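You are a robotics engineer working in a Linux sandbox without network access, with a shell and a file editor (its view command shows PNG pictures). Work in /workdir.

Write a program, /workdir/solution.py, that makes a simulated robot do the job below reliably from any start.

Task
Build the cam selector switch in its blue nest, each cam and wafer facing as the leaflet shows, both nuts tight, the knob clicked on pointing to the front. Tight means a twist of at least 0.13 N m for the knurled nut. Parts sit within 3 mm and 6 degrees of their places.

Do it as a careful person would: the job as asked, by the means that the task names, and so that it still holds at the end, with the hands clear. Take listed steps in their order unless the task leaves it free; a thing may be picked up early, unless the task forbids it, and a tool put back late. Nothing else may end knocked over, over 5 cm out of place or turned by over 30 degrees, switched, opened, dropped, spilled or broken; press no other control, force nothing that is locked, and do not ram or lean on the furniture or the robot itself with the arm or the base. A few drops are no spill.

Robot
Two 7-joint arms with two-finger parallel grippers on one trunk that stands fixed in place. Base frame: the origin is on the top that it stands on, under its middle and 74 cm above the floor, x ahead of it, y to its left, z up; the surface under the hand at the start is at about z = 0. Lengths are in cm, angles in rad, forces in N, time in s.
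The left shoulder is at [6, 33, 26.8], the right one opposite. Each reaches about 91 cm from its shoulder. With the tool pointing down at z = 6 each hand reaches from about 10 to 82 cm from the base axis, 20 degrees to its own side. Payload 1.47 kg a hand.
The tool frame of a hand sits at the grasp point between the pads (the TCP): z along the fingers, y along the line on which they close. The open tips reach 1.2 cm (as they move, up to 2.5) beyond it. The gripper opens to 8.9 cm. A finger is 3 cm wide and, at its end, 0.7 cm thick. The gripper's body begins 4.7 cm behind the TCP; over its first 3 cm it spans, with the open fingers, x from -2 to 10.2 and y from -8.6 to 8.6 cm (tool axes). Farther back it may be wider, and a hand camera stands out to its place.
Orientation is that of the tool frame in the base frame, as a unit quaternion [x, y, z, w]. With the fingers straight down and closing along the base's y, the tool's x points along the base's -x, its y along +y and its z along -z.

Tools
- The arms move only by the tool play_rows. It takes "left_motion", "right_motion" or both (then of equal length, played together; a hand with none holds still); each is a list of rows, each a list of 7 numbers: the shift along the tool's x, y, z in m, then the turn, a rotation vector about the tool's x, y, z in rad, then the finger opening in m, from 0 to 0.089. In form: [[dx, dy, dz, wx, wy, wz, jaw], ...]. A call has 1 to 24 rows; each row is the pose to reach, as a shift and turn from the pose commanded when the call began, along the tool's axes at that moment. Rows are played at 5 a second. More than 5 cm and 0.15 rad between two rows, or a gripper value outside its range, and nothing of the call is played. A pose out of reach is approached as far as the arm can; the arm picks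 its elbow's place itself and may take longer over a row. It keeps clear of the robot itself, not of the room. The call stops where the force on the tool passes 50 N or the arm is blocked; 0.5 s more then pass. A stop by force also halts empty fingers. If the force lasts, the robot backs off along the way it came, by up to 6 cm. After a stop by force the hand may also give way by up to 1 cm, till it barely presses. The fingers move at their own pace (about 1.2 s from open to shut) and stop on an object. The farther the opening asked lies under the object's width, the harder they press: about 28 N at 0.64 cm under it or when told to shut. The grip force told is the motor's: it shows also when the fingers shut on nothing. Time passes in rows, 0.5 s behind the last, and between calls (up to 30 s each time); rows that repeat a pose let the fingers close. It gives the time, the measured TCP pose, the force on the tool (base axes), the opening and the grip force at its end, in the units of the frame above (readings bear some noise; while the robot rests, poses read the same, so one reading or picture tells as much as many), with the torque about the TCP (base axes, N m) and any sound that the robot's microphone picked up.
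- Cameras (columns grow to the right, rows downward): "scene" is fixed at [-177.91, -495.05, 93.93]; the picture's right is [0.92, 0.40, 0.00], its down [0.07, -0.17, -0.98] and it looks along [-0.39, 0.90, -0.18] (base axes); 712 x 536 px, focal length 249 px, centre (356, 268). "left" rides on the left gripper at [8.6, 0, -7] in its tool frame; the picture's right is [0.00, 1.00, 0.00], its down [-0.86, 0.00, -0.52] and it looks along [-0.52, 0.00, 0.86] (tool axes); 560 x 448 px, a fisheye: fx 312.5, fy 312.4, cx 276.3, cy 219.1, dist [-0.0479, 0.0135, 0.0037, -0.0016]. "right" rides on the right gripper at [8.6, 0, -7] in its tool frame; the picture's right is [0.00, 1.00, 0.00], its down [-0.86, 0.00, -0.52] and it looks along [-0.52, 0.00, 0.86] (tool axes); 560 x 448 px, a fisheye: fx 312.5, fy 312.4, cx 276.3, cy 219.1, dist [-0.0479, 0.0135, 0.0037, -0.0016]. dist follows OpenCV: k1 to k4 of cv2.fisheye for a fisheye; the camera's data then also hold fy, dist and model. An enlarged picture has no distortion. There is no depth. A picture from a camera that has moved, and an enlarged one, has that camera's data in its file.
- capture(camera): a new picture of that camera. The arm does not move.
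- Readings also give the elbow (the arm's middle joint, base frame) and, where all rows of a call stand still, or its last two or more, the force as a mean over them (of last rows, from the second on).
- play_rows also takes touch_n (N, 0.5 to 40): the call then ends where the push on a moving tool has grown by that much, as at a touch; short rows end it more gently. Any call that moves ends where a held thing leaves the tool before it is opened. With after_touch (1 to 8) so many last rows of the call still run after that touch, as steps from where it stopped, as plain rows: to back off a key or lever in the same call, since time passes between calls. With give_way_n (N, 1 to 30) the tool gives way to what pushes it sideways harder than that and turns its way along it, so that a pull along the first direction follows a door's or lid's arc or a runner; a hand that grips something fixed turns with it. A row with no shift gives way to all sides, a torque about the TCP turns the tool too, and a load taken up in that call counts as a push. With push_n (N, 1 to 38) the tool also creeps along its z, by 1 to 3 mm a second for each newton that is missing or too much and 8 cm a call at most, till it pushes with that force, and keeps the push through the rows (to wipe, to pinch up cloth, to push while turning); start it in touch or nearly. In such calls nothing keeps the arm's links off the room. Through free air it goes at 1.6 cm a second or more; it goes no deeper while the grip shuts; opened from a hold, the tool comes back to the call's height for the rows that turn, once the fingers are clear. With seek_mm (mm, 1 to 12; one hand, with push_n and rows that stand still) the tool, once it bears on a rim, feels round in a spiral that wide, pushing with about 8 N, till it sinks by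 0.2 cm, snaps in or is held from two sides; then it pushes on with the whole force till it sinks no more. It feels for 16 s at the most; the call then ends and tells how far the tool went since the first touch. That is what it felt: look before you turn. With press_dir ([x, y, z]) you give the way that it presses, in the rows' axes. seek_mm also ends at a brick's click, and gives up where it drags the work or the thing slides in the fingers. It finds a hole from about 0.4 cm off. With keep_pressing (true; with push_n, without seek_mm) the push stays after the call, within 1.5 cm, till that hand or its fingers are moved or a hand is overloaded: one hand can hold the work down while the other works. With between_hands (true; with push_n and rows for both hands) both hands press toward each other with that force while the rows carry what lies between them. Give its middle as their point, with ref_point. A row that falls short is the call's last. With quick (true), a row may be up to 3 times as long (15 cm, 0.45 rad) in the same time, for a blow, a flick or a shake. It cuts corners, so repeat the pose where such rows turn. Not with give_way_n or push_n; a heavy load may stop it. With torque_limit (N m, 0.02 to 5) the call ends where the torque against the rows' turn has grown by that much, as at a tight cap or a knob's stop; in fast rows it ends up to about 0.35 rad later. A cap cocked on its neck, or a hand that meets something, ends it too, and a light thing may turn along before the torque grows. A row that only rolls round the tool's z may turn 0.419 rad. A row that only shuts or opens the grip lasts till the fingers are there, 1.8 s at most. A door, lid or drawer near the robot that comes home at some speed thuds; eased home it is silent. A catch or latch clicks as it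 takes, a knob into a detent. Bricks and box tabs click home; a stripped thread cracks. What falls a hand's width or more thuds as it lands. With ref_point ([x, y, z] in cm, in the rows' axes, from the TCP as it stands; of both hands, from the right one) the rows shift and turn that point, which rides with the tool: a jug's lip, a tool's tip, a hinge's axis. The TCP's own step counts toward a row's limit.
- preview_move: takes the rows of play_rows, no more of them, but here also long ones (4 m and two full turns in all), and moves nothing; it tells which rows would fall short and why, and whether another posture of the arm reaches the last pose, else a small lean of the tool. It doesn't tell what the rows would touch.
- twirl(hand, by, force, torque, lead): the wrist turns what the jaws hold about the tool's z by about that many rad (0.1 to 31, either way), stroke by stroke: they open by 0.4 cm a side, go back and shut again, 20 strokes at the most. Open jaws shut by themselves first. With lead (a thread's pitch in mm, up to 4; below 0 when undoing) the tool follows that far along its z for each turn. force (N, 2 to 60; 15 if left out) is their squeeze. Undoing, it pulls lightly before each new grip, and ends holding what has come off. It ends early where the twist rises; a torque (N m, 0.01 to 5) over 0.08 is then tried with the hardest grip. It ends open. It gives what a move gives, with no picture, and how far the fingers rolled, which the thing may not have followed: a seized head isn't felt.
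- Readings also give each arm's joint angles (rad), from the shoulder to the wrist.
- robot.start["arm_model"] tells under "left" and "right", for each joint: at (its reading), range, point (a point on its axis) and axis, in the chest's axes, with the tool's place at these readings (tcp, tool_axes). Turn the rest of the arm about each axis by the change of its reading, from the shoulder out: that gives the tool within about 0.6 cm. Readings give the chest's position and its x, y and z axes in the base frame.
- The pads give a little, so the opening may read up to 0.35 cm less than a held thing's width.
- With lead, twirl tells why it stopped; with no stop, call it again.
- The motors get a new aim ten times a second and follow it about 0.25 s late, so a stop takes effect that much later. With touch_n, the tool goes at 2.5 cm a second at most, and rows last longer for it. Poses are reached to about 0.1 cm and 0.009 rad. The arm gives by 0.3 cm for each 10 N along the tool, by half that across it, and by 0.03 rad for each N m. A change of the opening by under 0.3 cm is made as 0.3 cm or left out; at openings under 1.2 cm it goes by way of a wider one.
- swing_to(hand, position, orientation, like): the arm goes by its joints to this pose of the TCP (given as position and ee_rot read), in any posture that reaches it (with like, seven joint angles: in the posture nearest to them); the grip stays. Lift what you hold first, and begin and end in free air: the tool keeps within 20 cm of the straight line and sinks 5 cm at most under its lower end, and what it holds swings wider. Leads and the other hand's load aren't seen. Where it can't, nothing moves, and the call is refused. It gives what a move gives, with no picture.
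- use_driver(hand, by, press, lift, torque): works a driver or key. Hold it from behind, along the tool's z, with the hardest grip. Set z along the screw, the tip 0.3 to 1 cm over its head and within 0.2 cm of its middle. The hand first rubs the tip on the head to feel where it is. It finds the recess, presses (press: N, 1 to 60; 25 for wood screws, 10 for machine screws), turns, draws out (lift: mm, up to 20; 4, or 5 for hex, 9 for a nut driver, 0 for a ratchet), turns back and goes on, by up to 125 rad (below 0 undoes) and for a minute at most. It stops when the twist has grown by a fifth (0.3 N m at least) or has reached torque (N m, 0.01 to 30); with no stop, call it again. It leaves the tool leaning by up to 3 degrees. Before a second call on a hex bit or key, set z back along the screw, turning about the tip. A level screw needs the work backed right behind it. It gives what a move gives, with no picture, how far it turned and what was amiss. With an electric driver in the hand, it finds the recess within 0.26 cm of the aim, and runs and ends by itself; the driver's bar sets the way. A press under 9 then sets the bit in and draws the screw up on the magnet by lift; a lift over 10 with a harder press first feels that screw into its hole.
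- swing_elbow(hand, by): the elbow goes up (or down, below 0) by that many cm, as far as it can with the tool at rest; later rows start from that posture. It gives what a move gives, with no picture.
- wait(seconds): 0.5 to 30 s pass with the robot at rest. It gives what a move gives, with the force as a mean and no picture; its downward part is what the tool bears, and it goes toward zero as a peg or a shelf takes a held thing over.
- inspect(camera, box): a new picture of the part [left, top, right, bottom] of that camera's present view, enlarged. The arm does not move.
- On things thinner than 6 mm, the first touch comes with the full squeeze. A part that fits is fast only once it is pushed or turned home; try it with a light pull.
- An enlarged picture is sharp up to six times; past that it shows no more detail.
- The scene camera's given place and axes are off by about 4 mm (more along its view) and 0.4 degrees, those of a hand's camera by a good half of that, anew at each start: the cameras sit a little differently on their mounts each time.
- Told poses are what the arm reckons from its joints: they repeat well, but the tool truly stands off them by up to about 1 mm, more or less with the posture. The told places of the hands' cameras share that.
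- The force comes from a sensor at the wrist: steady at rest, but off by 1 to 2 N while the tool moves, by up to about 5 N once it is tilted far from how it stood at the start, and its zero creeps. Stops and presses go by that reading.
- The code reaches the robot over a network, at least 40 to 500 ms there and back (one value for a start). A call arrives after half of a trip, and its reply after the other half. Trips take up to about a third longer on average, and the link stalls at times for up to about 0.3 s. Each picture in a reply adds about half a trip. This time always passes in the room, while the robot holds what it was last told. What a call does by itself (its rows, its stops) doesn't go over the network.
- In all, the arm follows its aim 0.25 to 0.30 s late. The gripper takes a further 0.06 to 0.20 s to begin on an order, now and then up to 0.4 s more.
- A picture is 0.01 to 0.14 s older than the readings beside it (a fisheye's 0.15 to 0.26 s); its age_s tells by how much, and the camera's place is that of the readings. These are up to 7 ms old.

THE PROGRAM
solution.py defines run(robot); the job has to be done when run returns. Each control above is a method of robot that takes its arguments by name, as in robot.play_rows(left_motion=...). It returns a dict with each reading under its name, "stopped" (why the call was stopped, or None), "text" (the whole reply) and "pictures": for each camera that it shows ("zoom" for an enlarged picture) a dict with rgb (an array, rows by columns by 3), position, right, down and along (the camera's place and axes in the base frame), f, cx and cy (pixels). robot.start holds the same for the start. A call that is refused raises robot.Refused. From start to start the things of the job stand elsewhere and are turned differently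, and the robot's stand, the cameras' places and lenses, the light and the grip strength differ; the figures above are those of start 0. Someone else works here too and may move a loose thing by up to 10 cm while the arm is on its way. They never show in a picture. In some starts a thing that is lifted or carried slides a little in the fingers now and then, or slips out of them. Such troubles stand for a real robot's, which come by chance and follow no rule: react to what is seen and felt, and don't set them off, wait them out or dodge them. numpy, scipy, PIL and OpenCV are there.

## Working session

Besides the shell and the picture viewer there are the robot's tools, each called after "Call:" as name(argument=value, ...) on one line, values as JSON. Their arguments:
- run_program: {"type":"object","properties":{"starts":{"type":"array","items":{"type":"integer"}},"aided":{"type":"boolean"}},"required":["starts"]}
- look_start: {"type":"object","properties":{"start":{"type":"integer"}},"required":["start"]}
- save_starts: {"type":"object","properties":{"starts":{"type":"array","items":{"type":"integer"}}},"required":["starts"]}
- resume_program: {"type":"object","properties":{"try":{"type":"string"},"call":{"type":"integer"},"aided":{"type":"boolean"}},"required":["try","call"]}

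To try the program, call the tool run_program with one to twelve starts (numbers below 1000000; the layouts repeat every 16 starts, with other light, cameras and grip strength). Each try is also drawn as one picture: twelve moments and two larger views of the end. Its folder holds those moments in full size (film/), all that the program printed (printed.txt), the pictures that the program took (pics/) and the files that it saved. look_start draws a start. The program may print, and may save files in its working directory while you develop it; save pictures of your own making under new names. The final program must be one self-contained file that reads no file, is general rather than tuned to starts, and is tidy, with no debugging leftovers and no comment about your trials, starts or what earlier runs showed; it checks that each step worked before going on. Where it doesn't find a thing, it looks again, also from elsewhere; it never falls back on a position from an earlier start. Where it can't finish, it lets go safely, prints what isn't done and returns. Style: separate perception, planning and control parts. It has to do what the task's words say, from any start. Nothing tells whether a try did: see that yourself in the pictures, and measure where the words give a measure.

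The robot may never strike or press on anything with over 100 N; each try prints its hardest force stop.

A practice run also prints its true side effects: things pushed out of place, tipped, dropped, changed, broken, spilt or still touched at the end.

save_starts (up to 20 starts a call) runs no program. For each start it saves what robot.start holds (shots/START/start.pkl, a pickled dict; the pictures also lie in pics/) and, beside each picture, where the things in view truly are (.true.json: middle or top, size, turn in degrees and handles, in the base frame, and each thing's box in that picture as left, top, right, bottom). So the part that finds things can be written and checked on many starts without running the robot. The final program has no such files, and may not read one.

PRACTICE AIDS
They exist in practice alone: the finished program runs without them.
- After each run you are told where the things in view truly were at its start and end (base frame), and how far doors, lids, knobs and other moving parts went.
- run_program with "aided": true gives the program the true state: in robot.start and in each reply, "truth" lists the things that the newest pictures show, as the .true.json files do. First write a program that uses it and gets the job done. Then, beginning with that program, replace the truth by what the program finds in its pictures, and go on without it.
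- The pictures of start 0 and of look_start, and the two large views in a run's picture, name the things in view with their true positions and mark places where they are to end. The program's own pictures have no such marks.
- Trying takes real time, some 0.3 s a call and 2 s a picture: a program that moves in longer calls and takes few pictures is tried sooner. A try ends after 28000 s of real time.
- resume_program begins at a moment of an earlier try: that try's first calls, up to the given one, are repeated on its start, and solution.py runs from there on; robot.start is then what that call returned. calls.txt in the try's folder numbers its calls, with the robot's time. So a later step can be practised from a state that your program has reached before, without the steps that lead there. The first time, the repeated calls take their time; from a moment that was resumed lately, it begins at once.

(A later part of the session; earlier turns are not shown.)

```bash
cd /workdir; cat dev/src/32_plan.py dev/src/40_arm.py
```

```text
@dataclass
class Step:
    """One picture of the leaflet: a part and its seat, in the frame of the nest (the base) or of the base."""
    name: str
    seat: np.ndarray
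    turns: int = 1             # in how many yaws round the circle it may go on


PLATE_SEAT = DECK_TOP + 4 * LAYER
STEPS = [Step("base", level(z=NEST_TOP))]
for layer, (colour, lobe) in enumerate([("red", -0.5), ("yellow", 1.0), ("blue", 0.5), ("green", 0.0)]):
    STEPS += [Step(f"{colour} cam", level(z=DECK_TOP + layer * LAYER, yaw=lobe * np.pi)),
              Step("wafer", level(z=DECK_TOP + layer * LAYER))]
STEPS += [Step("plate", level(z=PLATE_SEAT), 2),
          *[Step("nut", level(i * STUD_X, 0, PLATE_SEAT + PLATE_THICKNESS), 4) for i in SIDES],
          Step("knob", level(z=PLATE_SEAT + 1.56))]

# By kind: the highest and the lowest point over the seat's frame at which a part may catch on its way down,
# and how far above its seat it comes to rest by itself.
DESCENTS = {"base": (2.4, 2.4, 0), "cam": (SHAFT_TOP, SHAFT_TOP, 0), "wafer": (SHAFT_TOP, STUD_TOP, 0),
            "plate": (SHAFT_TOP, STUD_TOP, 0), "nut": (STUD_TOP, STUD_TOP, 0.55), "knob": (SHAFT_TOP, SHAFT_TOP, 0.1)}

TRANSIT = 20.0                 # the TCP's height between places


@dataclass(eq=False)
class Grasp:
    hold: np.ndarray           # the tool's pose in the part's frame
    width: float
    opening: float             # that of the fingers as they come in
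    lean: float
    cost: float
    landing: np.ndarray        # the part's pose as it is let go over a spot on the bench

    @property
    def release(self):
        return min(max(self.width + 0.5, 1.6), WIDEST)


# By kind, the grips: their yaws in degrees, the band of heights where the pads may bear, and a cost.
# At yaw 0 the fingers close along the part's y.
GRIPS = {"base": [((0,), SHAFT_TOP - 2.8, SHAFT_TOP - 0.3, 0), ((90,), STUD_TOP, SHAFT_TOP - 0.3, 3)],
         "cam": [((-30, -22.5, -7.5, 7.5, 22.5, 30), 0, CAM_HEIGHT, 0), ((90,), 0, CAM_HEIGHT, 4),
                 ((45, 60, 75, 105, 120, 135), 0, CAM_HEIGHT, 14)],
         "wafer": [((0,), 0, LAYER, 0), ((90,), 0, LAYER, 5)],
         "plate": [((0,), 0, 0.83, 0), ((75, 90, 105), PLATE_THICKNESS + 0.05, 1.42, 3)],
         "nut": [(range(0, 180, 30), 0.15, NUT_HEIGHT, 0)],
         "knob": [((81, 99), 0.4, KNOB_HEIGHT, 0), ((45, 63, 117, 135), 0.4, KNOB_HEIGHT, 0.6)]}


def grasps_across(shape, axes, floor, top, cost):
    """Grasps that close along y of these axes on a part: upright or leaning, in the middle of the pads or off it."""
    points = apply(inverse(axes), shape.cloud)
    across = points[(np.abs(points[:, 0]) < 1.5) & (points[:, 2] > floor), 1]
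    width, middle = np.ptp(across), (across.min() + across.max()) / 2
    grasps = []
    for lean, shift, tips in itertools.product(np.arange(-5, 7) / 10, (0, 0.45, -0.45, 0.9, -0.9), (0.2, 0.4)):
        height = floor + tips + 1.5 * abs(np.sin(lean)) - shift * np.sin(lean)
        if top - height > 0.3 and width < WIDEST - 0.5:
            hold = axes @ level(0, middle, height) @ DOWN @ frame(rotation=rot_y(-lean)) @ level(-shift, 0, -tip_reach(width))
            risk = 6 * max(0, 0.8 - (top - height)) + 2 * tips + 15 * abs(lean) + 3 * abs(shift)
            grasps.append(Grasp(hold, width, np.clip(width + 1.0, 2.0, WIDEST), lean, cost + risk, level()))
    return grasps


GRASPS = {kind: [grasp for yaws, *band in grips for yaw, half in itertools.product(yaws, (0, 180))
                 for grasp in grasps_across(SHAPES[kind], level(yaw=np.radians(yaw + half)), *band)]
          for kind, grips in GRIPS.items()}


def centred(hold, planned):
    """The tool's pose in a part's frame, once the closing fingers have drawn the part into their middle."""
    return hold @ level(y=hold[:3, 1] @ (planned[:3, 3] - hold[:3, 3]))


def backed(tool, distance):
    return tool @ level(z=-distance)


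def above(tool):
    """The tool lifted straight to the height for travelling."""
    return raised(tool, max(0.0, TRANSIT - tool[2, 3]))


def at_transit(tool):
    """The tool drawn back along its own axis to the height for travelling."""
    return backed(tool, max(0.0, TRANSIT - tool[2, 3]) / max(-tool[2, 2], 0.5))


class Room:
    """The space that the gripper takes as it comes in along its axis and closes or opens."""

    def __init__(self, width, opening):
        fingers = np.c_[finger_boxes(width), finger_boxes(opening)].reshape(-1, 2, 3, 2)
        others = np.reshape([PALM, CAMERA_BOX, WRIST_BOX], (-1, 3, 2))
        self.low = np.r_[fingers.min((1, 3)), others.min(2)]
        self.high = np.r_[fingers.max((1, 3)), others.max(2)]
        self.low[:, 2] = -22.0
        self.corners = np.array([corner for low, high in zip(self.low, self.high)
                                 for corner in itertools.product(*zip(low, high))])

    def _gaps(self, points):
        outside = np.maximum(self.low - points[:, None], points[:, None] - self.high)
        return (np.linalg.norm(np.maximum(outside, 0), axis=2) + np.minimum(outside.max(2), 0)).min(1)

    def _distance(self, tool, thing):
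        gap = min(self._gaps(apply(inverse(tool) @ thing.pose, thing.shape.cloud)).min(),
                  thing.shape.distance(apply(inverse(thing.pose) @ tool, self.corners)).min())
        return gap - 1.0 * (thing.kind == "leaflet")

    def nearest(self, tool, things):
        """The least distance to the bench and the things, and the thing at that distance."""
        rough = self._gaps(apply(inverse(tool), [apply(thing.pose, thing.shape.middle) for thing in things]))
        gaps = [(self._distance(tool, thing), thing) for thing, gap in zip(things, rough) if gap < thing.shape.extent + 1.5]
        return min(gaps + [(apply(tool, self.corners)[:, 2].min() + 0.25, None)], key=lambda gap: gap[0])


def release_height(room, tool, things):
    """How far above its pose the tool has to stay to let go clear of the things, and the gap it then has."""
    for lift in np.arange(0, 1.01, 0.1):
        gap = room.nearest(raised(tool, lift), things)[0]
        if gap > 0.12:
            return lift, gap
    return None, 0.0


def is_toppled(part):
    return tilt_of(part.pose) > 0.6


LANDING_TURNS = Rotation.from_euler("xy", np.mgrid[-1.3:1.31:0.1, -1.5:1.51:0.1].reshape(2, -1).T).as_matrix()


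def with_landing(shape, grasp):
    """The grasp with the landing that brings the part nearest to upright without a long drop, and the cost of that."""
    tools = DOWN[:3, :3] @ LANDING_TURNS
    back = inverse(grasp.hold)
    lowest = (tools[:, 2] @ apply(back, shape.corners).T).min(1)
    drops = np.maximum(lowest - (tools[:, 2] @ Room(grasp.width, grasp.release).corners.T).min(1) + 0.3, 0)
    tilts = np.arccos(np.clip(tools[:, 2] @ back[:3, 2], -1, 1))
    costs = (30 * np.maximum(tilts, 0.5) + 50 * np.maximum(tilts - 1.5, 0) + 5 * drops + 2 * drops ** 2
             + 4 * np.arccos(-tools[:, 2, 2]))
    best = costs.argmin()
    pose = frame((0, 0, drops[best] - lowest[best]), tools[best]) @ back
    return replace(grasp, cost=grasp.cost + costs[best], landing=level(*-apply(pose, shape.middle)[:2]) @ pose)


def righting_grasps(part):
    """Grasps that roll a toppled part toward upright: by its two faces if it lies on its side, else by its flanks."""
    shape, up = part.shape, part.pose[2, :3]
    closings = [(rot_z(np.radians(yaw))[:, 1], cost) for yaws, _, _, cost in GRIPS[part.kind] for yaw in yaws]
    if abs(up[2]) < 0.6 and part.kind != "base":
        closings = [(UP, 0)]
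    grasps = []
    for closing, cost in [(side * closing, cost) for closing, cost in closings for side in SIDES if abs(closing @ up) < 0.6]:
        across = unit(np.cross(closing, up))
        axes = frame(0.65 * shape.high * UP, np.c_[across, closing, np.cross(across, closing)])
        x, y, z = apply(inverse(axes), shape.cloud).T
        y, z = y[np.abs(x) < 1.5], z[np.abs(x) < 1.5]
        top = min(z[y > y.max() - 0.1].max(), z[y < y.min() + 0.1].max())
        for floor in {round(max(top - depth, z.min()), 1) for depth in (2.0, 1.5, 1.0)}:
            grasps += [with_landing(shape, grasp) for grasp in grasps_across(shape, axes, floor, top, cost)
                       if Room(grasp.opening, grasp.opening).nearest(part.pose @ grasp.hold, [part])[0] > 0.1]
    least = min((grasp.cost for grasp in grasps), default=0)
    return [replace(grasp, cost=grasp.cost - least) for grasp in grasps]


@dataclass
class Transfer:
    arm: object
    part: Thing
    grasp: Grasp
    target: np.ndarray
    cost: float


class Planner:
    """Chooses the arm, the grasp and the way for each move of a part."""

    def __init__(self, scene, arms):
        self.scene, self.arms = scene, arms
        self.failed = []       # (arm, tool pose) where an arm did not get on

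    def site_cost(self, arm, tools, near, spins=False):
        """The cost of working at the last of the tool poses, and the posture for the first."""
        cost = 0.0
        for other, tool in self.failed:
            if other is arm and apart(tool, tools[-1]) < 3:
                cost += 1.5 + 12 * (np.abs(tool - tools[-1])[:3, :3].max() < 0.08)
        for strain, posture in arm.kinematics.site_postures(tools, near):
            rolled = np.c_[np.tile(posture[:6], (13, 1)), np.linspace(-3, 3, 13)]
            if not spins or arm.kinematics.clearance(rolled).min() > 1:
                return cost + strain, posture
        return np.inf, None

    def _grasps(self, part, steepest):
        """The part's grasps, the cheapest first; at a pillar the fingers open wider to stay out of its zone."""
        found = []
        for grasp in righting_grasps(part) if is_toppled(part) else GRASPS[part.kind]:
            for opening in (grasp.opening, 6.0, 7.5, WIDEST):
                if opening >= grasp.opening and abs(grasp.lean) <= steepest:
                    room = self.arms[0].kinematics.foot_room(part.pose @ grasp.hold, opening)
                    cost = grasp.cost + 0.3 * (opening - grasp.opening) + 30 * max(0, 0.5 - room)
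                    found += [replace(grasp, opening=opening, cost=cost)] * int(room > 0)
                    if room > 0.5:
                        break
        return sorted(found, key=lambda grasp: grasp.cost)

    def transfer(self, part, targets, dearest=70.0, steepest=1.0, spins=False, ignored=()):
        """The best way to bring the part to one of the target poses, or None; spins asks for room to roll there."""
        others, best = self.scene.besides(part, *ignored), Transfer(None, part, None, None, dearest)
        for grasp in self._grasps(part, steepest):
            if grasp.cost > best.cost - 2:
                break
            pick = part.pose @ grasp.hold
            starts = [(arm, *self.site_cost(arm, [at_transit(pick), pick], arm.joints)) for arm in self.arms]
            starts = [(arm, grasp.cost + cost + 0.7 * arm.parked, posture) for arm, cost, posture in starts]
            if min(cost for _, cost, _ in starts) > best.cost - 1:
                continue
            gap = Room(grasp.width, grasp.opening).nearest(pick, others)[0]
            for target in targets @ grasp.landing if gap > 0.08 else ():
                place = target @ grasp.hold
                lift, last_gap = release_height(Room(grasp.width, grasp.release), place, others)
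                for arm, cost, posture in starts if lift is not None else ():
                    cost += 12 * (max(0, 0.4 - gap) + max(0, 0.4 - last_gap)) + 5 * lift
                    if cost < best.cost:
                        cost += self.site_cost(arm, [above(place), place], posture, spins)[0]
                    if cost < best.cost:
                        best = Transfer(arm, part, grasp, target, cost)
        return best if best.arm else None

    def free_places(self, part, near):
        """Poses for the part on open spots of the bench that both suit the arms and are near a pose."""
        points = at_height(np.mgrid[18:42:1.5, -48:48.1:1.5].reshape(2, -1).T, 0.1)
        berths = {"pillar": 15.5 - part.shape.radius, "pole": 4, "leaflet": 3, "base": 3}
        room = np.min([thing.shape.distance(apply(inverse(flattened(thing.pose)), points) * (1, 1, 0) + (0, 0, 0.1))
                       - berths.get(thing.kind, 0) for thing in self.scene.besides(part)], axis=0) - part.shape.radius
        cost = 10 * np.maximum(4 - room, 0) + np.linalg.norm(points[:, :2] - near[:2, 3], axis=1)
        places = []
        for _ in range(2):
            spot = points[cost.argmin()]
            places += [level(*spot[:2], 0, yaw_of(near) + k * np.pi / 4) for k in (0, 1, -1, 2, -2, 3, -3, 4)]
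            cost += 100 * (np.linalg.norm(points - spot, axis=1) < 10)
        return places

    def set_down_places(self, arm):
        """The poses in which the arm can set its load on the bench; the best come first."""
        rated = []
        for place in self.free_places(arm.load, arm.load_pose) @ arm.grasp.landing:
            tool = place @ arm.hold
            if Room(arm.grasp.width, arm.grasp.release).nearest(tool, self.scene.things)[0] > 0.1:
                rated.append((self.site_cost(arm, [above(tool), tool], arm.joints)[0], place))
        return [place for cost, place in sorted(rated, key=lambda pair: pair[0]) if cost < np.inf]

    def lying_on(self, part, target):
        """The loose things that take the room which the part needs at its target, or on its way down to it."""
        def gap(thing):
            points = apply(inverse(target) @ thing.pose, thing.shape.cloud)
            return min(part.shape.distance(np.minimum(points, (np.inf, np.inf, z))).min() for z in (0.1, np.inf))

        return [thing for thing in self.scene.loose if thing is not part and gap(thing) < 0.3]

    def relocation(self, part):
        """The transfer of the part to an open spot, or first that of a neighbour which keeps the fingers from it."""
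        places = self.free_places(part, part.pose)
        plan = self.transfer(part, places)
        unhindered = self.transfer(part, places, plan.cost - 8 if plan else 70.0, ignored=self.scene.loose)
        if unhindered:
            grasp = unhindered.grasp
            _, nearest = Room(grasp.width, grasp.opening).nearest(part.pose @ grasp.hold, self.scene.besides(part))
            if nearest in self.scene.loose:
                return self.transfer(nearest, self.free_places(nearest, nearest.pose)) or plan
        return plan


# ======================================================================================
# Control
# ======================================================================================


class Trouble(Exception):
    """A try at a step did not work; another one may."""


class Slip(Trouble):
    """A part got away from that arm; its pose is where it was last known."""

    def __init__(self, message, arm, part):
        super().__init__(f"the {part.name} {message}")
        self.arm, self.part = arm, part


class Lost(Exception):
    """The job cannot be finished."""


class Arm:
    """Moves one arm and takes its camera's pictures."""

    def __init__(self, robot, hand, kinematics, scene):
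        self.robot, self.hand, self.side = robot, hand, 1 if hand == "left" else -1
        self.kinematics, self.scene, self.partner = kinematics, scene, None
        self.lens = robot.start["pictures"][hand]
        self.correction = np.eye(4)        # the camera's true pose in its told one
        self.parked = self.heard_snap = False
        self.load = self.grasp = None      # the thing in the fingers, and how it was taken
        self.hold = None                   # the tool's pose in that thing's frame, as last measured
        self._read(robot.start)
        self.aim, self.jaw = self.tool, min(self.opening, WIDEST)

    @property
    def load_pose(self):
        return self.tool @ inverse(self.hold)

    def _read(self, reply):
        def own(name):
            return reply[f"{self.hand}_{name}"]

        self.tool = frame(own("position"), Rotation.from_quat(own("ee_rot")).as_matrix())
        self.joints, self.opening = np.array(own("joint angles")), own("finger_gap")
        self.force, self.moment = np.array(own("force")), np.array(own("moment"))
        self.stopped = reply.get("stopped")
        sounds = [line for line in reply.get("text", "").splitlines() if line.startswith("heard")]
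        self.heard_snap |= any("snap" in line or "click" in line for line in sounds)
        self.reply, self.sounds = reply, sounds  # DBG

    def _arrive(self, reply, goal):
        """Keeps the commanded pose as the reference for the next rows, unless the tool ended somewhere else."""
        self._read(reply)
        miss, give = untwist(inverse(goal) @ self.tool), 0.035 * np.linalg.norm(self.force)
        arrived = not self.stopped and np.linalg.norm(miss[:3]) < 0.6 + give and np.linalg.norm(miss[3:]) < 0.05
        log('    ', self.hand[0], 't %.1f' % self.reply['clock'], show(self.tool), 'miss', miss[:3], 'F', self.force, 'Mz', self.moment[2], 'gap', self.opening, self.stopped or ('' if arrived else 'NOT ARRIVED ' + self.reply['text'][:200].replace('\n', ' | ')), *self.sounds)  # DBG
        self.aim = goal if arrived else self.tool
        return arrived

    def _motion(self, rows):
        return {f"{self.hand}_motion": [[*map(float, np.r_[row[:3] / 100, row[3:]]), self.jaw / 100] for row in rows]}

    def _play(self, rows, **options):
        return self._arrive(self.robot.play_rows(**self._motion(rows), **options), self.aim @ twist(rows[-1]))

    # ---- straight moves

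    def follow(self, goals, step=3.0, rest=0, **options):
        """Goes through the poses, so many cm a row, and rests so many rows; tells whether it got to the last."""
        poses = [self.aim, *goals]
        legs = np.array([untwist(inverse(a) @ b) for a, b in zip(poses, goals)])
        lengths = np.maximum(np.linalg.norm(legs[:, :3], axis=1) / step, np.linalg.norm(legs[:, 3:], axis=1) / 0.13)
        marks = np.r_[0, np.cumsum(lengths + 1e-6)]
        places = np.interp(np.linspace(0, marks[-1], int(np.ceil(marks[-1])) + 1), marks, range(len(marks)))
        way = [poses[int(place)] @ twist(legs[int(place)] * (place % 1)) for place in places[1:-1]]
        way += [goals[-1]] * (1 + rest)
        return all(self._play([untwist(inverse(self.aim) @ pose) for pose in way[first:first + 24]], **options)
                   for first in range(0, len(way), 24))

    def move(self, goal, step=3.0, rest=0, **options):
        return self.follow([goal], step, rest, **options)

    def rise(self, height=TRANSIT):
        """Draws the hand back along its axis to that height."""
        if self.aim[2, 3] < height - 0.5:
            self.move(backed(self.aim, (height - self.aim[2, 3]) / max(-self.aim[2, 2], 0.5)))

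    def roll(self, angle, sink=0.0, **options):
        """Turns about the tool's axis while going so far along it."""
        count = max(1, int(np.ceil(abs(angle) / 0.4)))
        self._play([np.array([0, 0, sink, 0, 0, angle]) * (k + 1) / count for k in range(count)], **options)

    def roll_to(self, angle):
        """Turns till the last joint stands at that angle, counted about the tool's axis."""
        self.roll(angle - self.joints[6] * self.kinematics.senses[6])

    def set_jaw(self, opening):
        self.jaw = float(np.clip(opening, 0, WIDEST))
        self.move(self.aim, rest=1)

    def can_move(self, goals):
        """Whether straight moves through the goals stay in reach and clear of the robot itself."""
        rows = [untwist(inverse(self.aim) @ goal) for goal in goals]
        for before, row in zip(rows, rows[1:]):
            if np.linalg.norm(row[3:] - before[3:]) > np.pi:
                row[3:] -= 2 * np.pi * unit(row[3:])
        text = self.robot.preview_move(**self._motion(rows))["text"]
        if "every row is in reach" not in text: log('     preview', text[:300])  # DBG
        return "every row is in reach" in text

    # ---- swings

    def _swing(self, posture, goal):
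        try:
            reply = self.robot.swing_to(hand=self.hand, position=goal[:3, 3].tolist(), like=posture.tolist(),
                                        orientation=Rotation.from_matrix(goal[:3, :3]).as_quat().tolist())
        except self.robot.Refused:
            import sys; log('     swing refused', show(goal), self.joints, posture, str(sys.exc_info()[1])[:300])  # DBG
            return False
        log('     swing', posture, 'off', np.abs(posture - reply[self.hand + '_joint angles']).max().round(2))  # DBG
        return self._arrive(reply, goal)

    def _router(self):
        outline = Room(0, self.opening).corners
        if self.load:
            outline = np.r_[outline, apply(inverse(self.hold), self.load.shape.corners)]
        return Router(self.kinematics, outline, self.scene.things)

    def _swing_to(self, posture, goal):
        """Goes by clear swings to the tool pose, in that posture; tells whether it got there."""
        router = self._router()
        self.parked, self.stopped = False, None
        for _ in range(10):
            start = self.joints
            route = router.route(start, posture)
            if route is None or self.stopped:
                log('     no route', start, posture, self.stopped)  # DBG
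                break
            last = len(route) == 1
            if not self._swing(route[0], goal if last else self.kinematics.tool_at(route[0])):
                router.refused.append((start, route[0]))
            elif last:
                return True
        return False

    def travel(self, *goals):
        """Swings to the first pose, in a posture from which straight moves lead on through the others."""
        self.partner.park()
        self.rise()
        for _, posture in self.kinematics.site_postures(goals, self.joints):
            if self._swing_to(posture, goals[0]) and (len(goals) == 1 or self.can_move(goals[1:])):
                return True
            if self.stopped:
                break
        return False

    def carry(self, goal, onward):
        """Takes the load to a tool pose from which it can go on; low over the bench, where a fall does no harm."""
        for _, posture in self.kinematics.site_postures([goal, onward], self.joints)[:2]:
            for way in self._router().low_ways(self.joints, posture, self.aim, goal):
                if self.can_move(way + [onward]):
                    return self.follow(way, step=2.5)
        print('DBG high carry', self.load.name)
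        return self.travel(raised(goal, max(2.0, TRANSIT - goal[2, 3])), goal, onward) and self.move(goal)

    def park(self):
        """Takes the arm out to its side."""
        if not self.parked:
            self.rise()
            posture = self.kinematics.raised_posture(1.4 * self.side, reach=0.8)
            self.parked = self._swing_to(posture, self.kinematics.tool_at(posture))

    # ---- pictures

    def picture_from(self, data):
        return Picture(data, self.tool, self.opening, self.correction)

    def look(self):
        self.move(self.aim)
        return self.picture_from(self.robot.capture(camera=self.hand)["pictures"][self.hand])

    def zoom(self, points, border):
        """An enlarged picture of the square round these points."""
        local = apply(inverse(self.tool @ CAMERA_MOUNT @ self.correction), points)
        pixels = lens_pixels(self.lens, local)
        size = np.array(self.lens["rgb"].shape[1::-1])
        half = np.ptp(pixels, axis=0).max() / 2 + border * self.lens["f"] / np.linalg.norm(local.mean(0))
        half = np.clip(half, 45, size.min() / 2 - 1)
        middle = np.clip((pixels.min(0) + pixels.max(0)) / 2, half, size - 1 - half)
        corners = [int(round(v)) for v in (*(middle - half), *(middle + half))]
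        return self.picture_from(self.robot.inspect(camera=self.hand, box=corners)["pictures"]["zoom"])
```

```bash
cd /workdir; sed -n 1,270p dev/src/50_job.py
```

```text
class Scout:
    """Takes the cameras about to keep the scene up to date."""

    STATIONS = [(38, 47, np.pi), (24, 47, np.pi - 0.5), (24, 10, np.pi), (38, 16, 0.1)]
    SHIFTS = (0, 5, -5)

    def __init__(self, arms, scene):
        self.arms, self.scene = arms, scene
        self.bench_tint = np.median(tints(np.array([arm.lens["rgb"] for arm in arms], float)).reshape(-1, 3), axis=0)

    @property
    def idle_arm(self):
        """The arm that is over the bench."""
        return min(self.arms, key=lambda arm: arm.parked)

    def _survey(self, shift):
        """Pictures of the whole bench, each with the arm that took it."""
        pictures = []
        for arm in sorted(self.arms, key=lambda arm: arm.parked):
            arm.jaw = WIDEST
            for x, y, yaw in self.STATIONS:
                if arm.travel(level(x - abs(shift), (y + shift) * arm.side, 31, yaw * arm.side) @ DOWN):
                    pictures.append((arm, arm.look()))
        return pictures

    @staticmethod
    def _viewpoint(arm, place, height, turn=0.0):
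        """An upright tool pose over or near the place, where the hand has room; the camera looks inward."""
        shoulder = arm.kinematics.shoulder[:2]
        outward = np.array([np.clip(place[0, 3], 20, 42), place[1, 3]]) - shoulder
        spot = shoulder + unit(outward) * np.clip(np.linalg.norm(outward), 27, 60)
        return level(*spot, height, np.arctan2(outward[1], outward[0]) + np.pi + turn) @ DOWN

    def _calibrate(self, arm):
        """Finds how the camera sits on its mount, by rolling the hand over the nest."""
        nest = self.scene.named("nest")[0]
        high, low = (self._viewpoint(arm, nest.pose, height) for height in (TRANSIT, STUD_TOP + 1.7))
        if not arm.travel(high, low):
            return False
        views = []
        for height, rolls in ((high[2, 3], (0, -1.6, 1.6)), (low[2, 3], (1.6, -1.6))):
            arm.move(raised(arm.aim, height - arm.aim[2, 3]))
            views.append([])
            for roll in rolls:
                arm.roll_to(roll)
                arm.move(arm.aim)
                views[-1].append(arm.zoom(apply(nest.pose, nest.shape.corners), 0.8))
        correction, fit = fit_camera(*views, nest.pose)
        log('calibrated', arm.hand, untwist(correction), show(fit.pose), fit.share)  # DBG
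        if fit.share > 0.7:
            arm.correction, nest.pose = correction, fit.pose
        return fit.share > 0.7

    def prepare(self):
        """Finds the nest and the leaflet, calibrates both cameras, and finds the parts."""
        pictures = [(arm, arm.picture_from(arm.lens)) for arm in self.arms]
        for arm in self.arms:
            arm.rise(30)
        for shift in self.SHIFTS:
            pictures += self._survey(shift)
            if self.scene.find_furniture([picture for _, picture in pictures]):
                break
        else:
            raise Trouble("the nest or the leaflet was not found")
        for arm in sorted(self.arms, key=lambda arm: arm.parked):
            if not (self._calibrate(arm) or self._calibrate(arm)):
                raise Trouble(f"the {arm.hand} camera could not be calibrated")
        for arm, picture in pictures:
            picture.pose = picture.told @ arm.correction
        self.scene.find_parts([picture for _, picture in pictures])
        for k, (_, p) in enumerate(pictures): keep(p, 'survey%d' % k)  # DBG

    def _examine(self, name, spot, reach):
        """Looks at a spot from three sides for a missing part that may lie any way up; adds it to the scene."""
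        kind, centre = CATALOGUE[name][0], spot[:3, 3]
        others, pictures = bodies(self.scene.things, spot, 15), []
        for arm in sorted(self.arms, key=lambda arm: abs(apart(frame(arm.kinematics.shoulder), spot) - 40) + 8 * arm.parked):
            for turn in (0, 2.1, -2.1, 1.0, -1.0):
                if len(pictures) < 3 and arm.travel(self._viewpoint(arm, spot, TRANSIT, turn) @ level(x=4)):
                    arm.jaw = WIDEST
                    arm.move(arm.aim)
                    picture = arm.zoom(centre[None], reach[0] + SHAPES[kind].extent)
                    pictures += [picture] * bool(picture.shows(centre[None])[0])
        pose = search_pose(pictures, kind, centre, np.array(reach), others) if len(pictures) > 1 else None
        log('  examined', name, show(spot), reach, len(pictures), '->', pose is not None and (show(pose), apply(pose, SHAPES[kind].middle), np.degrees(tilt_of(pose))))  # DBG
        if pose is not None:
            part = Thing(name, kind, pose)
            part.name = name_by_tint(kind, tint_of(pictures, part, others) - self.bench_tint)[0]
            print('DBG found', part.name, apply(pose, SHAPES[kind].middle), 'tilt %.0f' % np.degrees(tilt_of(pose)))
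            if len(self.scene.named(part.name)) < CATALOGUE[part.name][1]:
                self.scene.loose.append(part)

    def _likely_spots(self, name, pictures, area, place):
        """Brings the scene up to date; returns spots where the missing part may lie, the likeliest first."""
        upright = [thing for thing in self.scene.find_parts(pictures, area) if thing.name == name]
        self.scene.loose = [thing for thing in self.scene.loose if thing not in upright]
        spots = [level(*apply(thing.pose, thing.shape.middle)[:2], 1.5) for thing in upright]
        odd = odd_spots(pictures, area, self.scene.things, name)
        log('  spots', [show(s) for s in spots], [('%.2f' % a, show(s)) for a, s in odd])  # DBG
        for p in pictures: snap('around', p, bodies(self.scene.loose))  # DBG
        odd = [spot for _, spot in sorted(odd, key=lambda pair: -pair[0] / (20 + apart(pair[1], place)))]
        return spots + [spot for spot in odd if all(apart(spot, other) > 1.5 for other in spots)][:3]

    def _hiding_places(self, arm, name, place):
        """Spots with their reach, one after another: round the place, on the nest, then all over the bench."""
        reach = (1.5 + SHAPES[CATALOGUE[name][0]].extent / 2,) * 2 + (2.0,)
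        arm.rise()
        arm.jaw = WIDEST
        pictures = [arm.look()]
        pictures += [arm.look() for turn in (0.9, -0.9) if arm.travel(self._viewpoint(arm, place, 27, turn))]
        x, y = place[:2, 3]
        for spot in self._likely_spots(name, pictures, (x - 18, x + 18, y - 18, y + 18), place):
            yield spot, reach
        nest = self.scene.named("nest")[0].pose
        for shift in self.SHIFTS:
            if apart(place, nest) < 15 or shift:
                yield raised(nest, 5.5), (6.5, 6.5, 4.5)
            for spot in self._likely_spots(name, [picture for _, picture in self._survey(shift)], BENCH, place):
                yield spot, reach

    def search(self, arm, name, place):
        """Searches till one more part of that name is known; tells whether that is so."""
        wanted = len(self.scene.named(name)) + 1
        for spot, reach in self._hiding_places(arm, name, place):
            self._examine(name, spot, reach)
            if len(self.scene.named(name)) >= wanted:
                return True
        return False

    def find_again(self, arm, part):
        """Forgets where the part was, and searches for it from there."""
        self.scene.loose = [thing for thing in self.scene.loose if thing is not part]
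        self.search(arm, part.name, part.pose)


class Handler:
    """Picks parts up, keeps track of them in the fingers, and sets them down."""

    def __init__(self, scene, planner, scout):
        self.scene, self.planner, self.scout = scene, planner, scout

    def _close_look(self, arm, part, grasp):
        """Measures the part from just above it; returns the tool's pose for the grasp."""
        others = self.scene.besides(part)
        arm.move(backed(part.pose @ grasp.hold, 3.5), rest=1)
        picture = arm.zoom(apply(part.pose, part.shape.corners), 1.0)
        fit = fit_lying([picture], part, bodies(others, part.pose, 12))
        log('  lying', show(fit.pose), 'share %.2f' % fit.share); snap('pick', picture, [(part.shape, fit.pose)])  # DBG
        if fit.share < 0.72:
            raise Slip("is not where it was seen", arm, part)
        turned, part.pose = np.linalg.norm(untwist(inverse(part.pose) @ fit.pose)[3:]), fit.pose
        tool = part.pose @ grasp.hold
        if turned > 0.4 or Room(grasp.width, grasp.opening).nearest(tool, others)[0] < 0:
            raise Trouble(f"the {part.name} needs another grasp")
        if not arm.can_move([tool]):
            self.planner.failed.append((arm, tool))
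            raise Trouble(f"the {arm.hand} arm does not get down to the {part.name}")
        return tool

    def pick(self, plan):
        arm, part, grasp = plan.arm, plan.part, plan.grasp
        log('PICK', part.name, arm.hand, show(part.pose), 'hold', show(grasp.hold @ DOWN), 'lean', grasp.lean, 'cost %.1f' % plan.cost)  # DBG
        tool = part.pose @ grasp.hold
        arm.rise()
        arm.set_jaw(grasp.opening)
        if not arm.travel(at_transit(tool), tool):
            self.planner.failed.append((arm, tool))
            raise Trouble(f"the {arm.hand} arm did not get to the {part.name}")
        tool = self._close_look(arm, part, grasp)
        arrived = arm.move(backed(tool, 2.5)) and arm.move(tool, step=0.3, touch_n=5)
        if arrived:
            arm.set_jaw(0)
        if not arrived or not 0.7 * grasp.width - 0.1 < arm.opening < grasp.width + 0.25:
            self.planner.failed.append((arm, tool))
            arm.set_jaw(grasp.opening)
            raise Slip("did not come between the fingers", arm, part)
        arm.load, arm.grasp, arm.hold = part, grasp, centred(inverse(part.pose) @ arm.tool, grasp.hold)
        self.scene.loose.remove(part)
        back = -unit(arm.aim[:3, 2] * (1, 1, 0))
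        lifts = [frame(out * back + (0, 0, up)) @ arm.aim for out, up in ((0, 3.0), (2, 3.0), (4, 2.5), (5, 1.5))]
        arm.move(next((lift for lift in lifts if arm.can_move([lift])), backed(arm.aim, 3.5)), step=0.75)
        self.check_load(arm)

    @staticmethod
    def check_load(arm):
        if "left the tool" in (arm.stopped or ""):
            arm.move(arm.aim, rest=8)
        if arm.opening < 0.4 * arm.grasp.width:
            part, arm.load.pose, arm.load = arm.load, arm.load_pose, None
            print('DBG slipped', part.name, show(arm.tool), 't %.0f' % arm.reply['clock'])
            raise Slip("slipped out of the fingers", arm, part)

    def measure_load(self, arm, picture):
        """Finds how the part sits in the fingers; tells whether it was seen there."""
        fit = fit_held(picture, arm.load, arm.hold, bodies(self.scene.built))
        log('  held', 'share %.2f' % fit.share, 'change', untwist(arm.hold @ inverse(picture.tool) @ fit.pose), 'dev', fit.deviations)  # DBG
        if np.abs(untwist(arm.hold @ inverse(picture.tool) @ fit.pose) / [.2, .2, .2, .05, .05, .05]).max() > 1: print('DBG slid', arm.load.name, untwist(arm.hold @ inverse(picture.tool) @ fit.pose), '%.2f' % fit.share)
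        if fit.share > 0.6:
            arm.hold = inverse(fit.pose) @ arm.tool
        else: snap('heldbad', picture, [(arm.load.shape, fit.pose)])  # DBG
        return fit.share > 0.6

    @staticmethod
    def let_go(arm):
        """Opens the fingers, or shuts them again where something blocks them; tells whether the part is free."""
        pose, held = arm.load_pose, arm.opening
        arm.set_jaw(arm.grasp.release)
        if arm.opening < held + 0.15:
            arm.set_jaw(0)
            print('DBG blocked', arm.load.name)
            return False
        arm.load.pose, arm.load = pose, None
        return True

    def _draw_back(self, arm, part):
        """Leaves a part that was set down; one that was let go on its edge falls over, and is looked at anew."""
        tipped = tilt_of(part.pose) > 0.3
        if tipped:
            arm.set_jaw(arm.grasp.release + 0.8)
            arm.move(backed(arm.aim, 4), step=0.4)
            arm.move(above(arm.aim))
            self.scout.find_again(arm, part)
        else:
            arm.rise()

    def put_down(self, arm, places):
        """Sets the held part on the bench, at the first of the places that the arm gets to."""
        part = arm.load
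        for place in places:
            tool = place @ arm.hold
            arrived = arm.carry(raised(tool, 3), tool) and arm.move(arm.aim)
            self.check_load(arm)
            if arrived:
                self.measure_load(arm, arm.zoom(apply(arm.load_pose, arm.load.shape.corners), 1.0))
                arm.move(raised(place @ arm.hold, -0.1), step=0.2, touch_n=3)
                self.check_load(arm)
                if self.let_go(arm):
                    self.scene.loose.append(part)
                    self._draw_back(arm, part)
                    return
            self.planner.failed.append((arm, tool))
        raise Trouble(f"the {part.name} could not be set down")

    def move_aside(self, things):
        """Takes the first of the things that can be taken to an open spot."""
        for thing in things:
            plan = self.planner.relocation(thing)
            if plan:
                self.pick(plan)
                self.put_down(plan.arm, [plan.target])
                return
        raise Slip("is out of reach", self.scout.idle_arm, things[0])

    def unload(self, arm):
        """Sets down what is still in the fingers: on an open spot, or else where it was taken from."""
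        self.put_down(arm, self.planner.set_down_places(arm)[:4] + [arm.load.pose])


class Builder:
    """Carries out the leaflet's steps."""

    NUT_OPENING = 2.4
    NUT_PITCH = 0.08
    # Shifts in the tool frame to try after a catch; first along x, where its camera judges least well.
    NUDGES = np.array([(0, 0), (-1, 0), (1, 0), (0, 0.7), (0, -0.7)])

    def __init__(self, robot):
        kinematics = {hand: Kinematics(robot.start, hand) for hand in ("left", "right")}
        self.scene = Scene([one.shoulder for one in kinematics.values()])
        self.arms = left, right = [Arm(robot, hand, one, self.scene) for hand, one in kinematics.items()]
```

```bash
cd /workdir; sed -n 271,540p dev/src/50_job.py; cat dev/dbg.py
```

```text
        left.partner, right.partner = right, left
        self.planner = Planner(self.scene, self.arms)
        self.scout = Scout(self.arms, self.scene)
        self.handler = Handler(self.scene, self.planner, self.scout)

    @property
    def anchor(self):
        """The thing that the next part's seat is measured from."""
        return self.scene.built[0] if self.scene.built else self.scene.named("nest")[0]

    # ---- setting a part on

    def _line_up(self, arm, seat, height):
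        """Holds the part at that height over its seat, and measures both till they agree."""
        anchor, shape = self.anchor, arm.load.shape
        top = anchor.shape.corners[anchor.shape.corners[:, 2] > anchor.shape.high[2] - 3]
        rigid = [anchor] + [thing for thing in self.scene.built if thing.kind == "nut"]
        for _ in range(4):
            over = raised(anchor.pose @ seat, height) @ arm.hold
            arm.move(over, rest=1)
            self.handler.check_load(arm)
            picture = arm.zoom(np.r_[apply(anchor.pose, top), apply(arm.load_pose, shape.corners)], 0.9)
            if not self.handler.measure_load(arm, picture):
                continue
            others = bodies(thing for thing in self.scene.built if thing not in rigid) + [(shape, arm.load_pose)]
            fit = fit_group(picture, bodies(rigid), others, (0.15, 0.15, 0.08, 0.005, 0.005, 0.025), 0.4,
                            apply(anchor.pose, (0, 0, anchor.shape.high[2])))
            log('  anchor', show(fit.pose), 'share %.2f' % fit.share, 'dev', fit.deviations); snap('over', picture, [others[-1]] + [(t.shape, fit.pose @ inverse(anchor.pose) @ t.pose) for t in rigid], others)  # DBG
            if fit.share > 0.6:
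                self.scene.move_anchor(anchor, fit.pose)
                change = untwist(inverse(over) @ raised(anchor.pose @ seat, height) @ arm.hold)
                if np.linalg.norm(change[:3]) < 0.5 and np.linalg.norm(change[3:]) < 0.06:
                    return
        raise Trouble(f"the {arm.load.name} could not be lined up")

    def _lower(self, arm, seat, spread):
        """Lowers the part along its seat's axis; where it catches, tries that far aside. Tells whether it got down."""
        left, last, rest = np.subtract(DESCENTS[arm.load.kind], (seat[2, 3], seat[2, 3], 0))
        target = self.anchor.pose @ seat
        lift = release_height(Room(arm.grasp.width, arm.grasp.release), target @ arm.hold, self.scene.things)[0]
        if lift is None:
            raise Trouble(f"there is no room to let go of the {arm.load.name}")
        end = max(lift, rest - 0.25) if rest else lift
        arm.heard_snap = False
        for nudge in self.NUDGES * spread:
            tool = target @ arm.hold @ level(*nudge)
            arm.move(raised(tool, left + 0.5), step=1.0)
            if arm.move(raised(tool, max(min(last, left) - 0.6, end)), step=0.1, touch_n=4) and last - 0.6 > end:
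                arm.move(raised(tool, end), step=0.3, touch_n=7)
            self.handler.check_load(arm)
            left = (inverse(target) @ arm.load_pose)[2, 3]
            log('  lift', lift, 'left %.2f' % left, 'side', (inverse(target) @ arm.load_pose)[:2, 3], 'nudge', nudge)  # DBG
            if left < max(lift, rest) + 0.25:
                return True
            print('DBG caught', arm.load.name, '%.2f' % left, nudge)
        return False

    def _set_on(self, arm, seat):
        """Brings the held part onto its seat; where it catches, it is lifted and measured anew."""
        height = DESCENTS[arm.load.kind][0] - seat[2, 3] + 1.5
        tool = self.anchor.pose @ seat @ arm.hold
        arrived = arm.carry(raised(tool, height), raised(tool, 1))
        self.handler.check_load(arm)
        if not arrived:
            self.planner.failed.append((arm, tool))
            raise Trouble(f"the {arm.hand} arm did not get to the nest")
        for spread in (0.09, 0.16):
            self._line_up(arm, seat, height)
            if self._lower(arm, seat, spread) and self.handler.let_go(arm):
                return
            arm.move(raised(arm.aim, height - (inverse(self.anchor.pose @ seat) @ arm.load_pose)[2, 3]), step=0.5)
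        raise Trouble(f"the {arm.load.name} did not go on")

    def _inspect(self, arm, part, target):
        """A fit of the part near its seat, from a picture taken above it."""
        arm.move(raised(arm.aim, max(0.0, NEST_TOP + SHAFT_TOP + 3.5 - arm.aim[2, 3])))
        arm.jaw = WIDEST
        arm.move(arm.aim, rest=2)
        picture = arm.zoom(apply(target, part.shape.corners), 1.0)
        others = bodies(thing for thing in self.scene.built if thing is not part)
        fit = fit_pose([picture], part.shape, target, (0.1, 0.1, 0.3, 0.01, 0.01, 0.08 * (part.kind != "nut")), 0.5, others)
        log('  seated', 'share %.2f' % fit.share, untwist(inverse(target) @ fit.pose)); snap('seat', picture, [(part.shape, fit.pose)], others)  # DBG
        return fit

    def _sits(self, arm, part, target, least):
        """Whether at least that share of the part's edges shows at its seat."""
        fit = self._inspect(arm, part, target)
        off = untwist(inverse(target) @ fit.pose)
        part.pose = flattened(fit.pose) if part.kind == "base" else target
        return fit.share > least and np.linalg.norm(off[:3]) < 0.35 and (abs(off[5]) < 0.1 or part.kind == "knob")

    # ---- fastening

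    def _regrip(self, arm, nut, roll):
        """Opens, rolls back to that angle and shuts on the nut; returns the twist that reads as none."""
        arm.set_jaw(self.NUT_OPENING)
        arm.roll_to(roll)
        zero = arm.moment[2]
        arm.set_jaw(0)
        if arm.opening < 1.5:
            raise Slip("is not on its stud", arm, nut)
        return zero

    def _screw_down(self, arm, nut):
        """Turns the nut down its stud in long strokes, then tightens it while reading the twist."""
        arm.move(level(*nut.pose[:2, 3], arm.tool[2, 3], yaw_of(arm.aim @ DOWN)) @ DOWN)
        lowest = arm.aim[2, 3] - 0.55
        for _ in range(16):
            self._regrip(arm, nut, -2.75)
            arm.roll(5.5, np.clip(arm.aim[2, 3] - lowest, 0, self.NUT_PITCH * 5.5 / (2 * np.pi)), torque_limit=0.08)
            if arm.stopped and self._tighten(arm, nut):
                arm.set_jaw(self.NUT_OPENING)
                return
        arm.set_jaw(self.NUT_OPENING)
        raise Lost("a nut did not get tight")

    def _tighten(self, arm, nut):
        """Turns the nut on in small steps; tells whether it bears well over the twist that is asked."""
        twists = []
        for _ in range(3):
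            zero = self._regrip(arm, nut, -1.5)
            for _ in range(14):
                arm.roll(0.1)
                twists = sorted(twists + [arm.moment[2] - zero])
                if len(twists) > 2 and twists[-2] > 0.185:
                    print('DBG tight', len(twists), np.array(twists[-4:]))
                    return True
            if twists[-2] < 0.08:
                break
        print('DBG twists', len(twists), np.array(twists[-4:]))
        return twists[-2] > 0.15

    @staticmethod
    def _on_knob(arm, knob, height, turn=0.0):
        """An upright tool pose on the knob's axis with the pointer between the fingers, or turned from that."""
        yaw = yaw_of(arm.aim @ DOWN)
        yaw += wrap(2 * (yaw_of(knob.pose) + np.pi / 2 + turn - yaw)) / 2
        return level(*knob.pose[:2, 3], knob.pose[2, 3] + height, yaw) @ DOWN

    def _press_home(self, arm, knob):
        """Presses on the knob with a finger tip on either side of its pointer, till it snaps in."""
        top = self._on_knob(arm, knob, KNOB_HEIGHT + tip_reach(1.3))
        arm.move(raised(top, 1.2))
        arm.set_jaw(1.3)
        unloaded = arm.force[2]
        arm.move(raised(top, -0.3), step=0.1, touch_n=4)
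        for _ in range(14):
            if arm.heard_snap or arm.force[2] - unloaded > 41 or not arm.move(raised(arm.aim, -0.12)):
                break
        print('DBG pressed', arm.force, arm.heard_snap)
        arm.move(raised(top, 1.2), step=0.5)

    def _point_to_front(self, arm, knob):
        """Measures the pointer and, where it is off within the knob's play, turns it back."""
        for _ in range(3):
            fit = self._inspect(arm, knob, knob.pose)
            off = wrap(yaw_of(fit.pose) - yaw_of(knob.pose))
            if fit.share > 0.6 and abs(off) < 0.04:
                return
            if fit.share > 0.6:
                print('DBG knob off', off)
                grip = self._on_knob(arm, knob, 0.7 + tip_reach(3.6), off + np.pi / 20)
                arm.set_jaw(4.6)
                if arm.move(raised(grip, 2.0)) and arm.move(grip, step=0.5, touch_n=4):
                    arm.set_jaw(0)
                    arm.roll(off)
                    arm.set_jaw(4.6)
        raise Lost("the knob was not seen to point to the front")

    def _click_on(self, arm, knob):
        for _ in range(3):
            if not arm.heard_snap:
                self._press_home(arm, knob)
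        if not arm.heard_snap:
            raise Lost("the knob did not click")
        self._point_to_front(arm, knob)

    # ---- the steps

    def _loose_parts(self, name):
        """The loose parts of that name, the nearest to the nest first; if none is known, one is searched for."""
        if not any(thing.name == name for thing in self.scene.loose):
            self.scout.search(self.scout.idle_arm, name, self.anchor.pose)
        parts = [thing for thing in self.scene.loose if thing.name == name]
        return sorted(parts, key=lambda part: apart(part.pose, self.anchor.pose))

    def _plan(self, step, attempt):
        """The transfer for a step; or None, after a thing was first moved out of the way or stood upright."""
        targets = [self.anchor.pose @ step.seat @ level(yaw=2 * np.pi * k / step.turns) for k in range(step.turns)]
        parts = self._loose_parts(step.name)
        if not parts:
            covers = [thing for thing in self.scene.loose if apply(thing.pose, thing.shape.corners)[:, 2].mean()
                      > thing.shape.corners[:, 2].mean() + 0.25]
            if not covers:
                raise Lost(f"no {step.name} was found")
            return self.handler.move_aside(covers)
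        for part in parts:
            if not is_toppled(part) and not self.planner.lying_on(part, targets[0]):
                nut = part.kind == "nut"
                plan = self.planner.transfer(part, targets, 14 + 4 * attempt, 0.0 if nut else 0.25, nut)
                if plan:
                    return plan
        return self.handler.move_aside(self.planner.lying_on(parts[0], targets[0]) or parts)

    def _build_in(self, plan):
        arm, part, seat = plan.arm, plan.part, inverse(self.anchor.pose) @ plan.target
        self.handler.pick(plan)
        try:
            self._set_on(arm, seat)
            least = 0.6
        except Slip:
            least = 0.85
            if apart(part.pose, self.anchor.pose @ seat) > 1 or part.kind == "nut":
                raise
        if part.kind == "nut":
            self._screw_down(arm, part)
        if not self._sits(arm, part, self.anchor.pose @ seat, least):
            raise Slip("is not at its seat", arm, part)
        self.scene.built.append(part)
        if part.kind == "knob":
            self._click_on(arm, part)
        print('DBG', part.name, 'seated', '%.0f s' % arm.reply['clock'])

    def _recover(self, trouble):
        """Frees the hands after something went wrong, and looks for a part that fell."""
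        print(f"Trying again: {trouble}.")
        log(f"TROUBLE {trouble}")  # DBG
        if isinstance(trouble, Slip):
            self.scout.find_again(trouble.arm, trouble.part)
        for arm in self.arms:
            if arm.load:
                try:
                    self.handler.unload(arm)
                except Slip as slip:
                    self._recover(slip)

    def _carry_out(self, step):
        for attempt in range(16):
            try:
                plan = self._plan(step, attempt)
                if plan:
                    return self._build_in(plan)
            except Trouble as trouble:
                self._recover(trouble)
        raise Lost(f"the {step.name} could not be built in")

    def run(self):
        try:
            self.scout.prepare()
            for step in STEPS:
                self._carry_out(step)
            print("The switch is built.")
        except (Trouble, Lost) as trouble:
            missing = [step.name for step in STEPS[len(self.scene.built):]]
            print(f"Not finished: {trouble}. Still to go on: {', '.join(missing) or 'nothing'}.")
        for arm in self.arms:
            if arm.load:
                arm.move(raised(arm.aim, -arm.load_pose[2, 3]), step=0.4, touch_n=3)
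                self.handler.let_go(arm)
            arm.park()


def run(robot):
    Builder(robot).run()
import pickle as _pk
np.set_printoptions(precision=3, suppress=True, linewidth=160)
def keep(pic, name, **extra):
    _pk.dump(dict(data=pic.data, tool=pic.tool, opening=pic.opening, correction=inverse(pic.told) @ pic.pose, **extra), open(name + '.pkl', 'wb'))
def load(name):
    d = _pk.load(open(name, 'rb')); p = Picture(d['data'], d['tool'], d['opening'], d['correction']); p.extra = d; return p
def overlay(pic, items, others=(), scale=1):
    im = cv2.resize(pic.data['rgb'][:, :, ::-1].copy(), None, fx=scale, fy=scale, interpolation=cv2.INTER_CUBIC)
    for k, (shape, pose) in enumerate(items):
        pts, px, n = edge_samples(pic, shape, pose, others)
        for u in px:
            cv2.circle(im, tuple(((u + 0.5) * scale * 16 - 8).round().astype(int)), 14, [(255, 0, 255), (0, 255, 255), (255, 255, 0)][k % 3], -1, cv2.LINE_AA, 4)
    return im
def tile(ims, cols, path):
    h = max(i.shape[0] for i in ims); w = max(i.shape[1] for i in ims)
    W = np.zeros((h * ((len(ims) + cols - 1) // cols), w * cols, 3), np.uint8)
    for k, i in enumerate(ims): W[k // cols * h:k // cols * h + i.shape[0], k % cols * w:k % cols * w + i.shape[1]] = i
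    cv2.imwrite(path, W)
def show(pose):
    if pose[2, 2] < -0.3: pose = pose @ DOWN
    return '[%.3f %.3f %.3f | yaw %.2f tilt %.2f %.2f]' % (*pose[:3, 3], np.degrees(yaw_of(pose)), np.degrees(pose[0, 2]), np.degrees(pose[1, 2]))
import os as _os
_LOG = open('log.txt', 'w') if not _os.path.exists('/workdir/dev/env.py') or _os.getcwd() != '/workdir' else None
def log(*a):
    if _LOG: print(*a, file=_LOG, flush=True)
_SNAPS = [0]
def snap(name, pic, items, others=()):
    _SNAPS[0] += 1; name = 's%03d_%s' % (_SNAPS[0], name); log('     snap', name)
    oth = [o for o in others if not any(o[1] is i[1] for i in items)]
    im = cv2.resize(pic.data['rgb'][:, :, ::-1].copy(), None, fx=1, fy=1)
    for k, (shape, pose) in enumerate(items):
        pts, px, n = edge_samples(pic, shape, pose, [o for o in others if o[1] is not pose])
        for u in px: cv2.circle(im, tuple((u * 16).round().astype(int)), 14, [(255, 0, 255), (0, 255, 255), (255, 255, 0)][k % 3], -1, cv2.LINE_AA, 4)
    cv2.imwrite(name + '.jpg', im, [cv2.IMWRITE_JPEG_QUALITY, 92])
    nm = {id(v): k for k, v in SHAPES.items()}
    keep(pic, name, items=[(nm[id(s)], p) for s, p in items], others=[(nm[id(s)], p) for s, p in others])
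```

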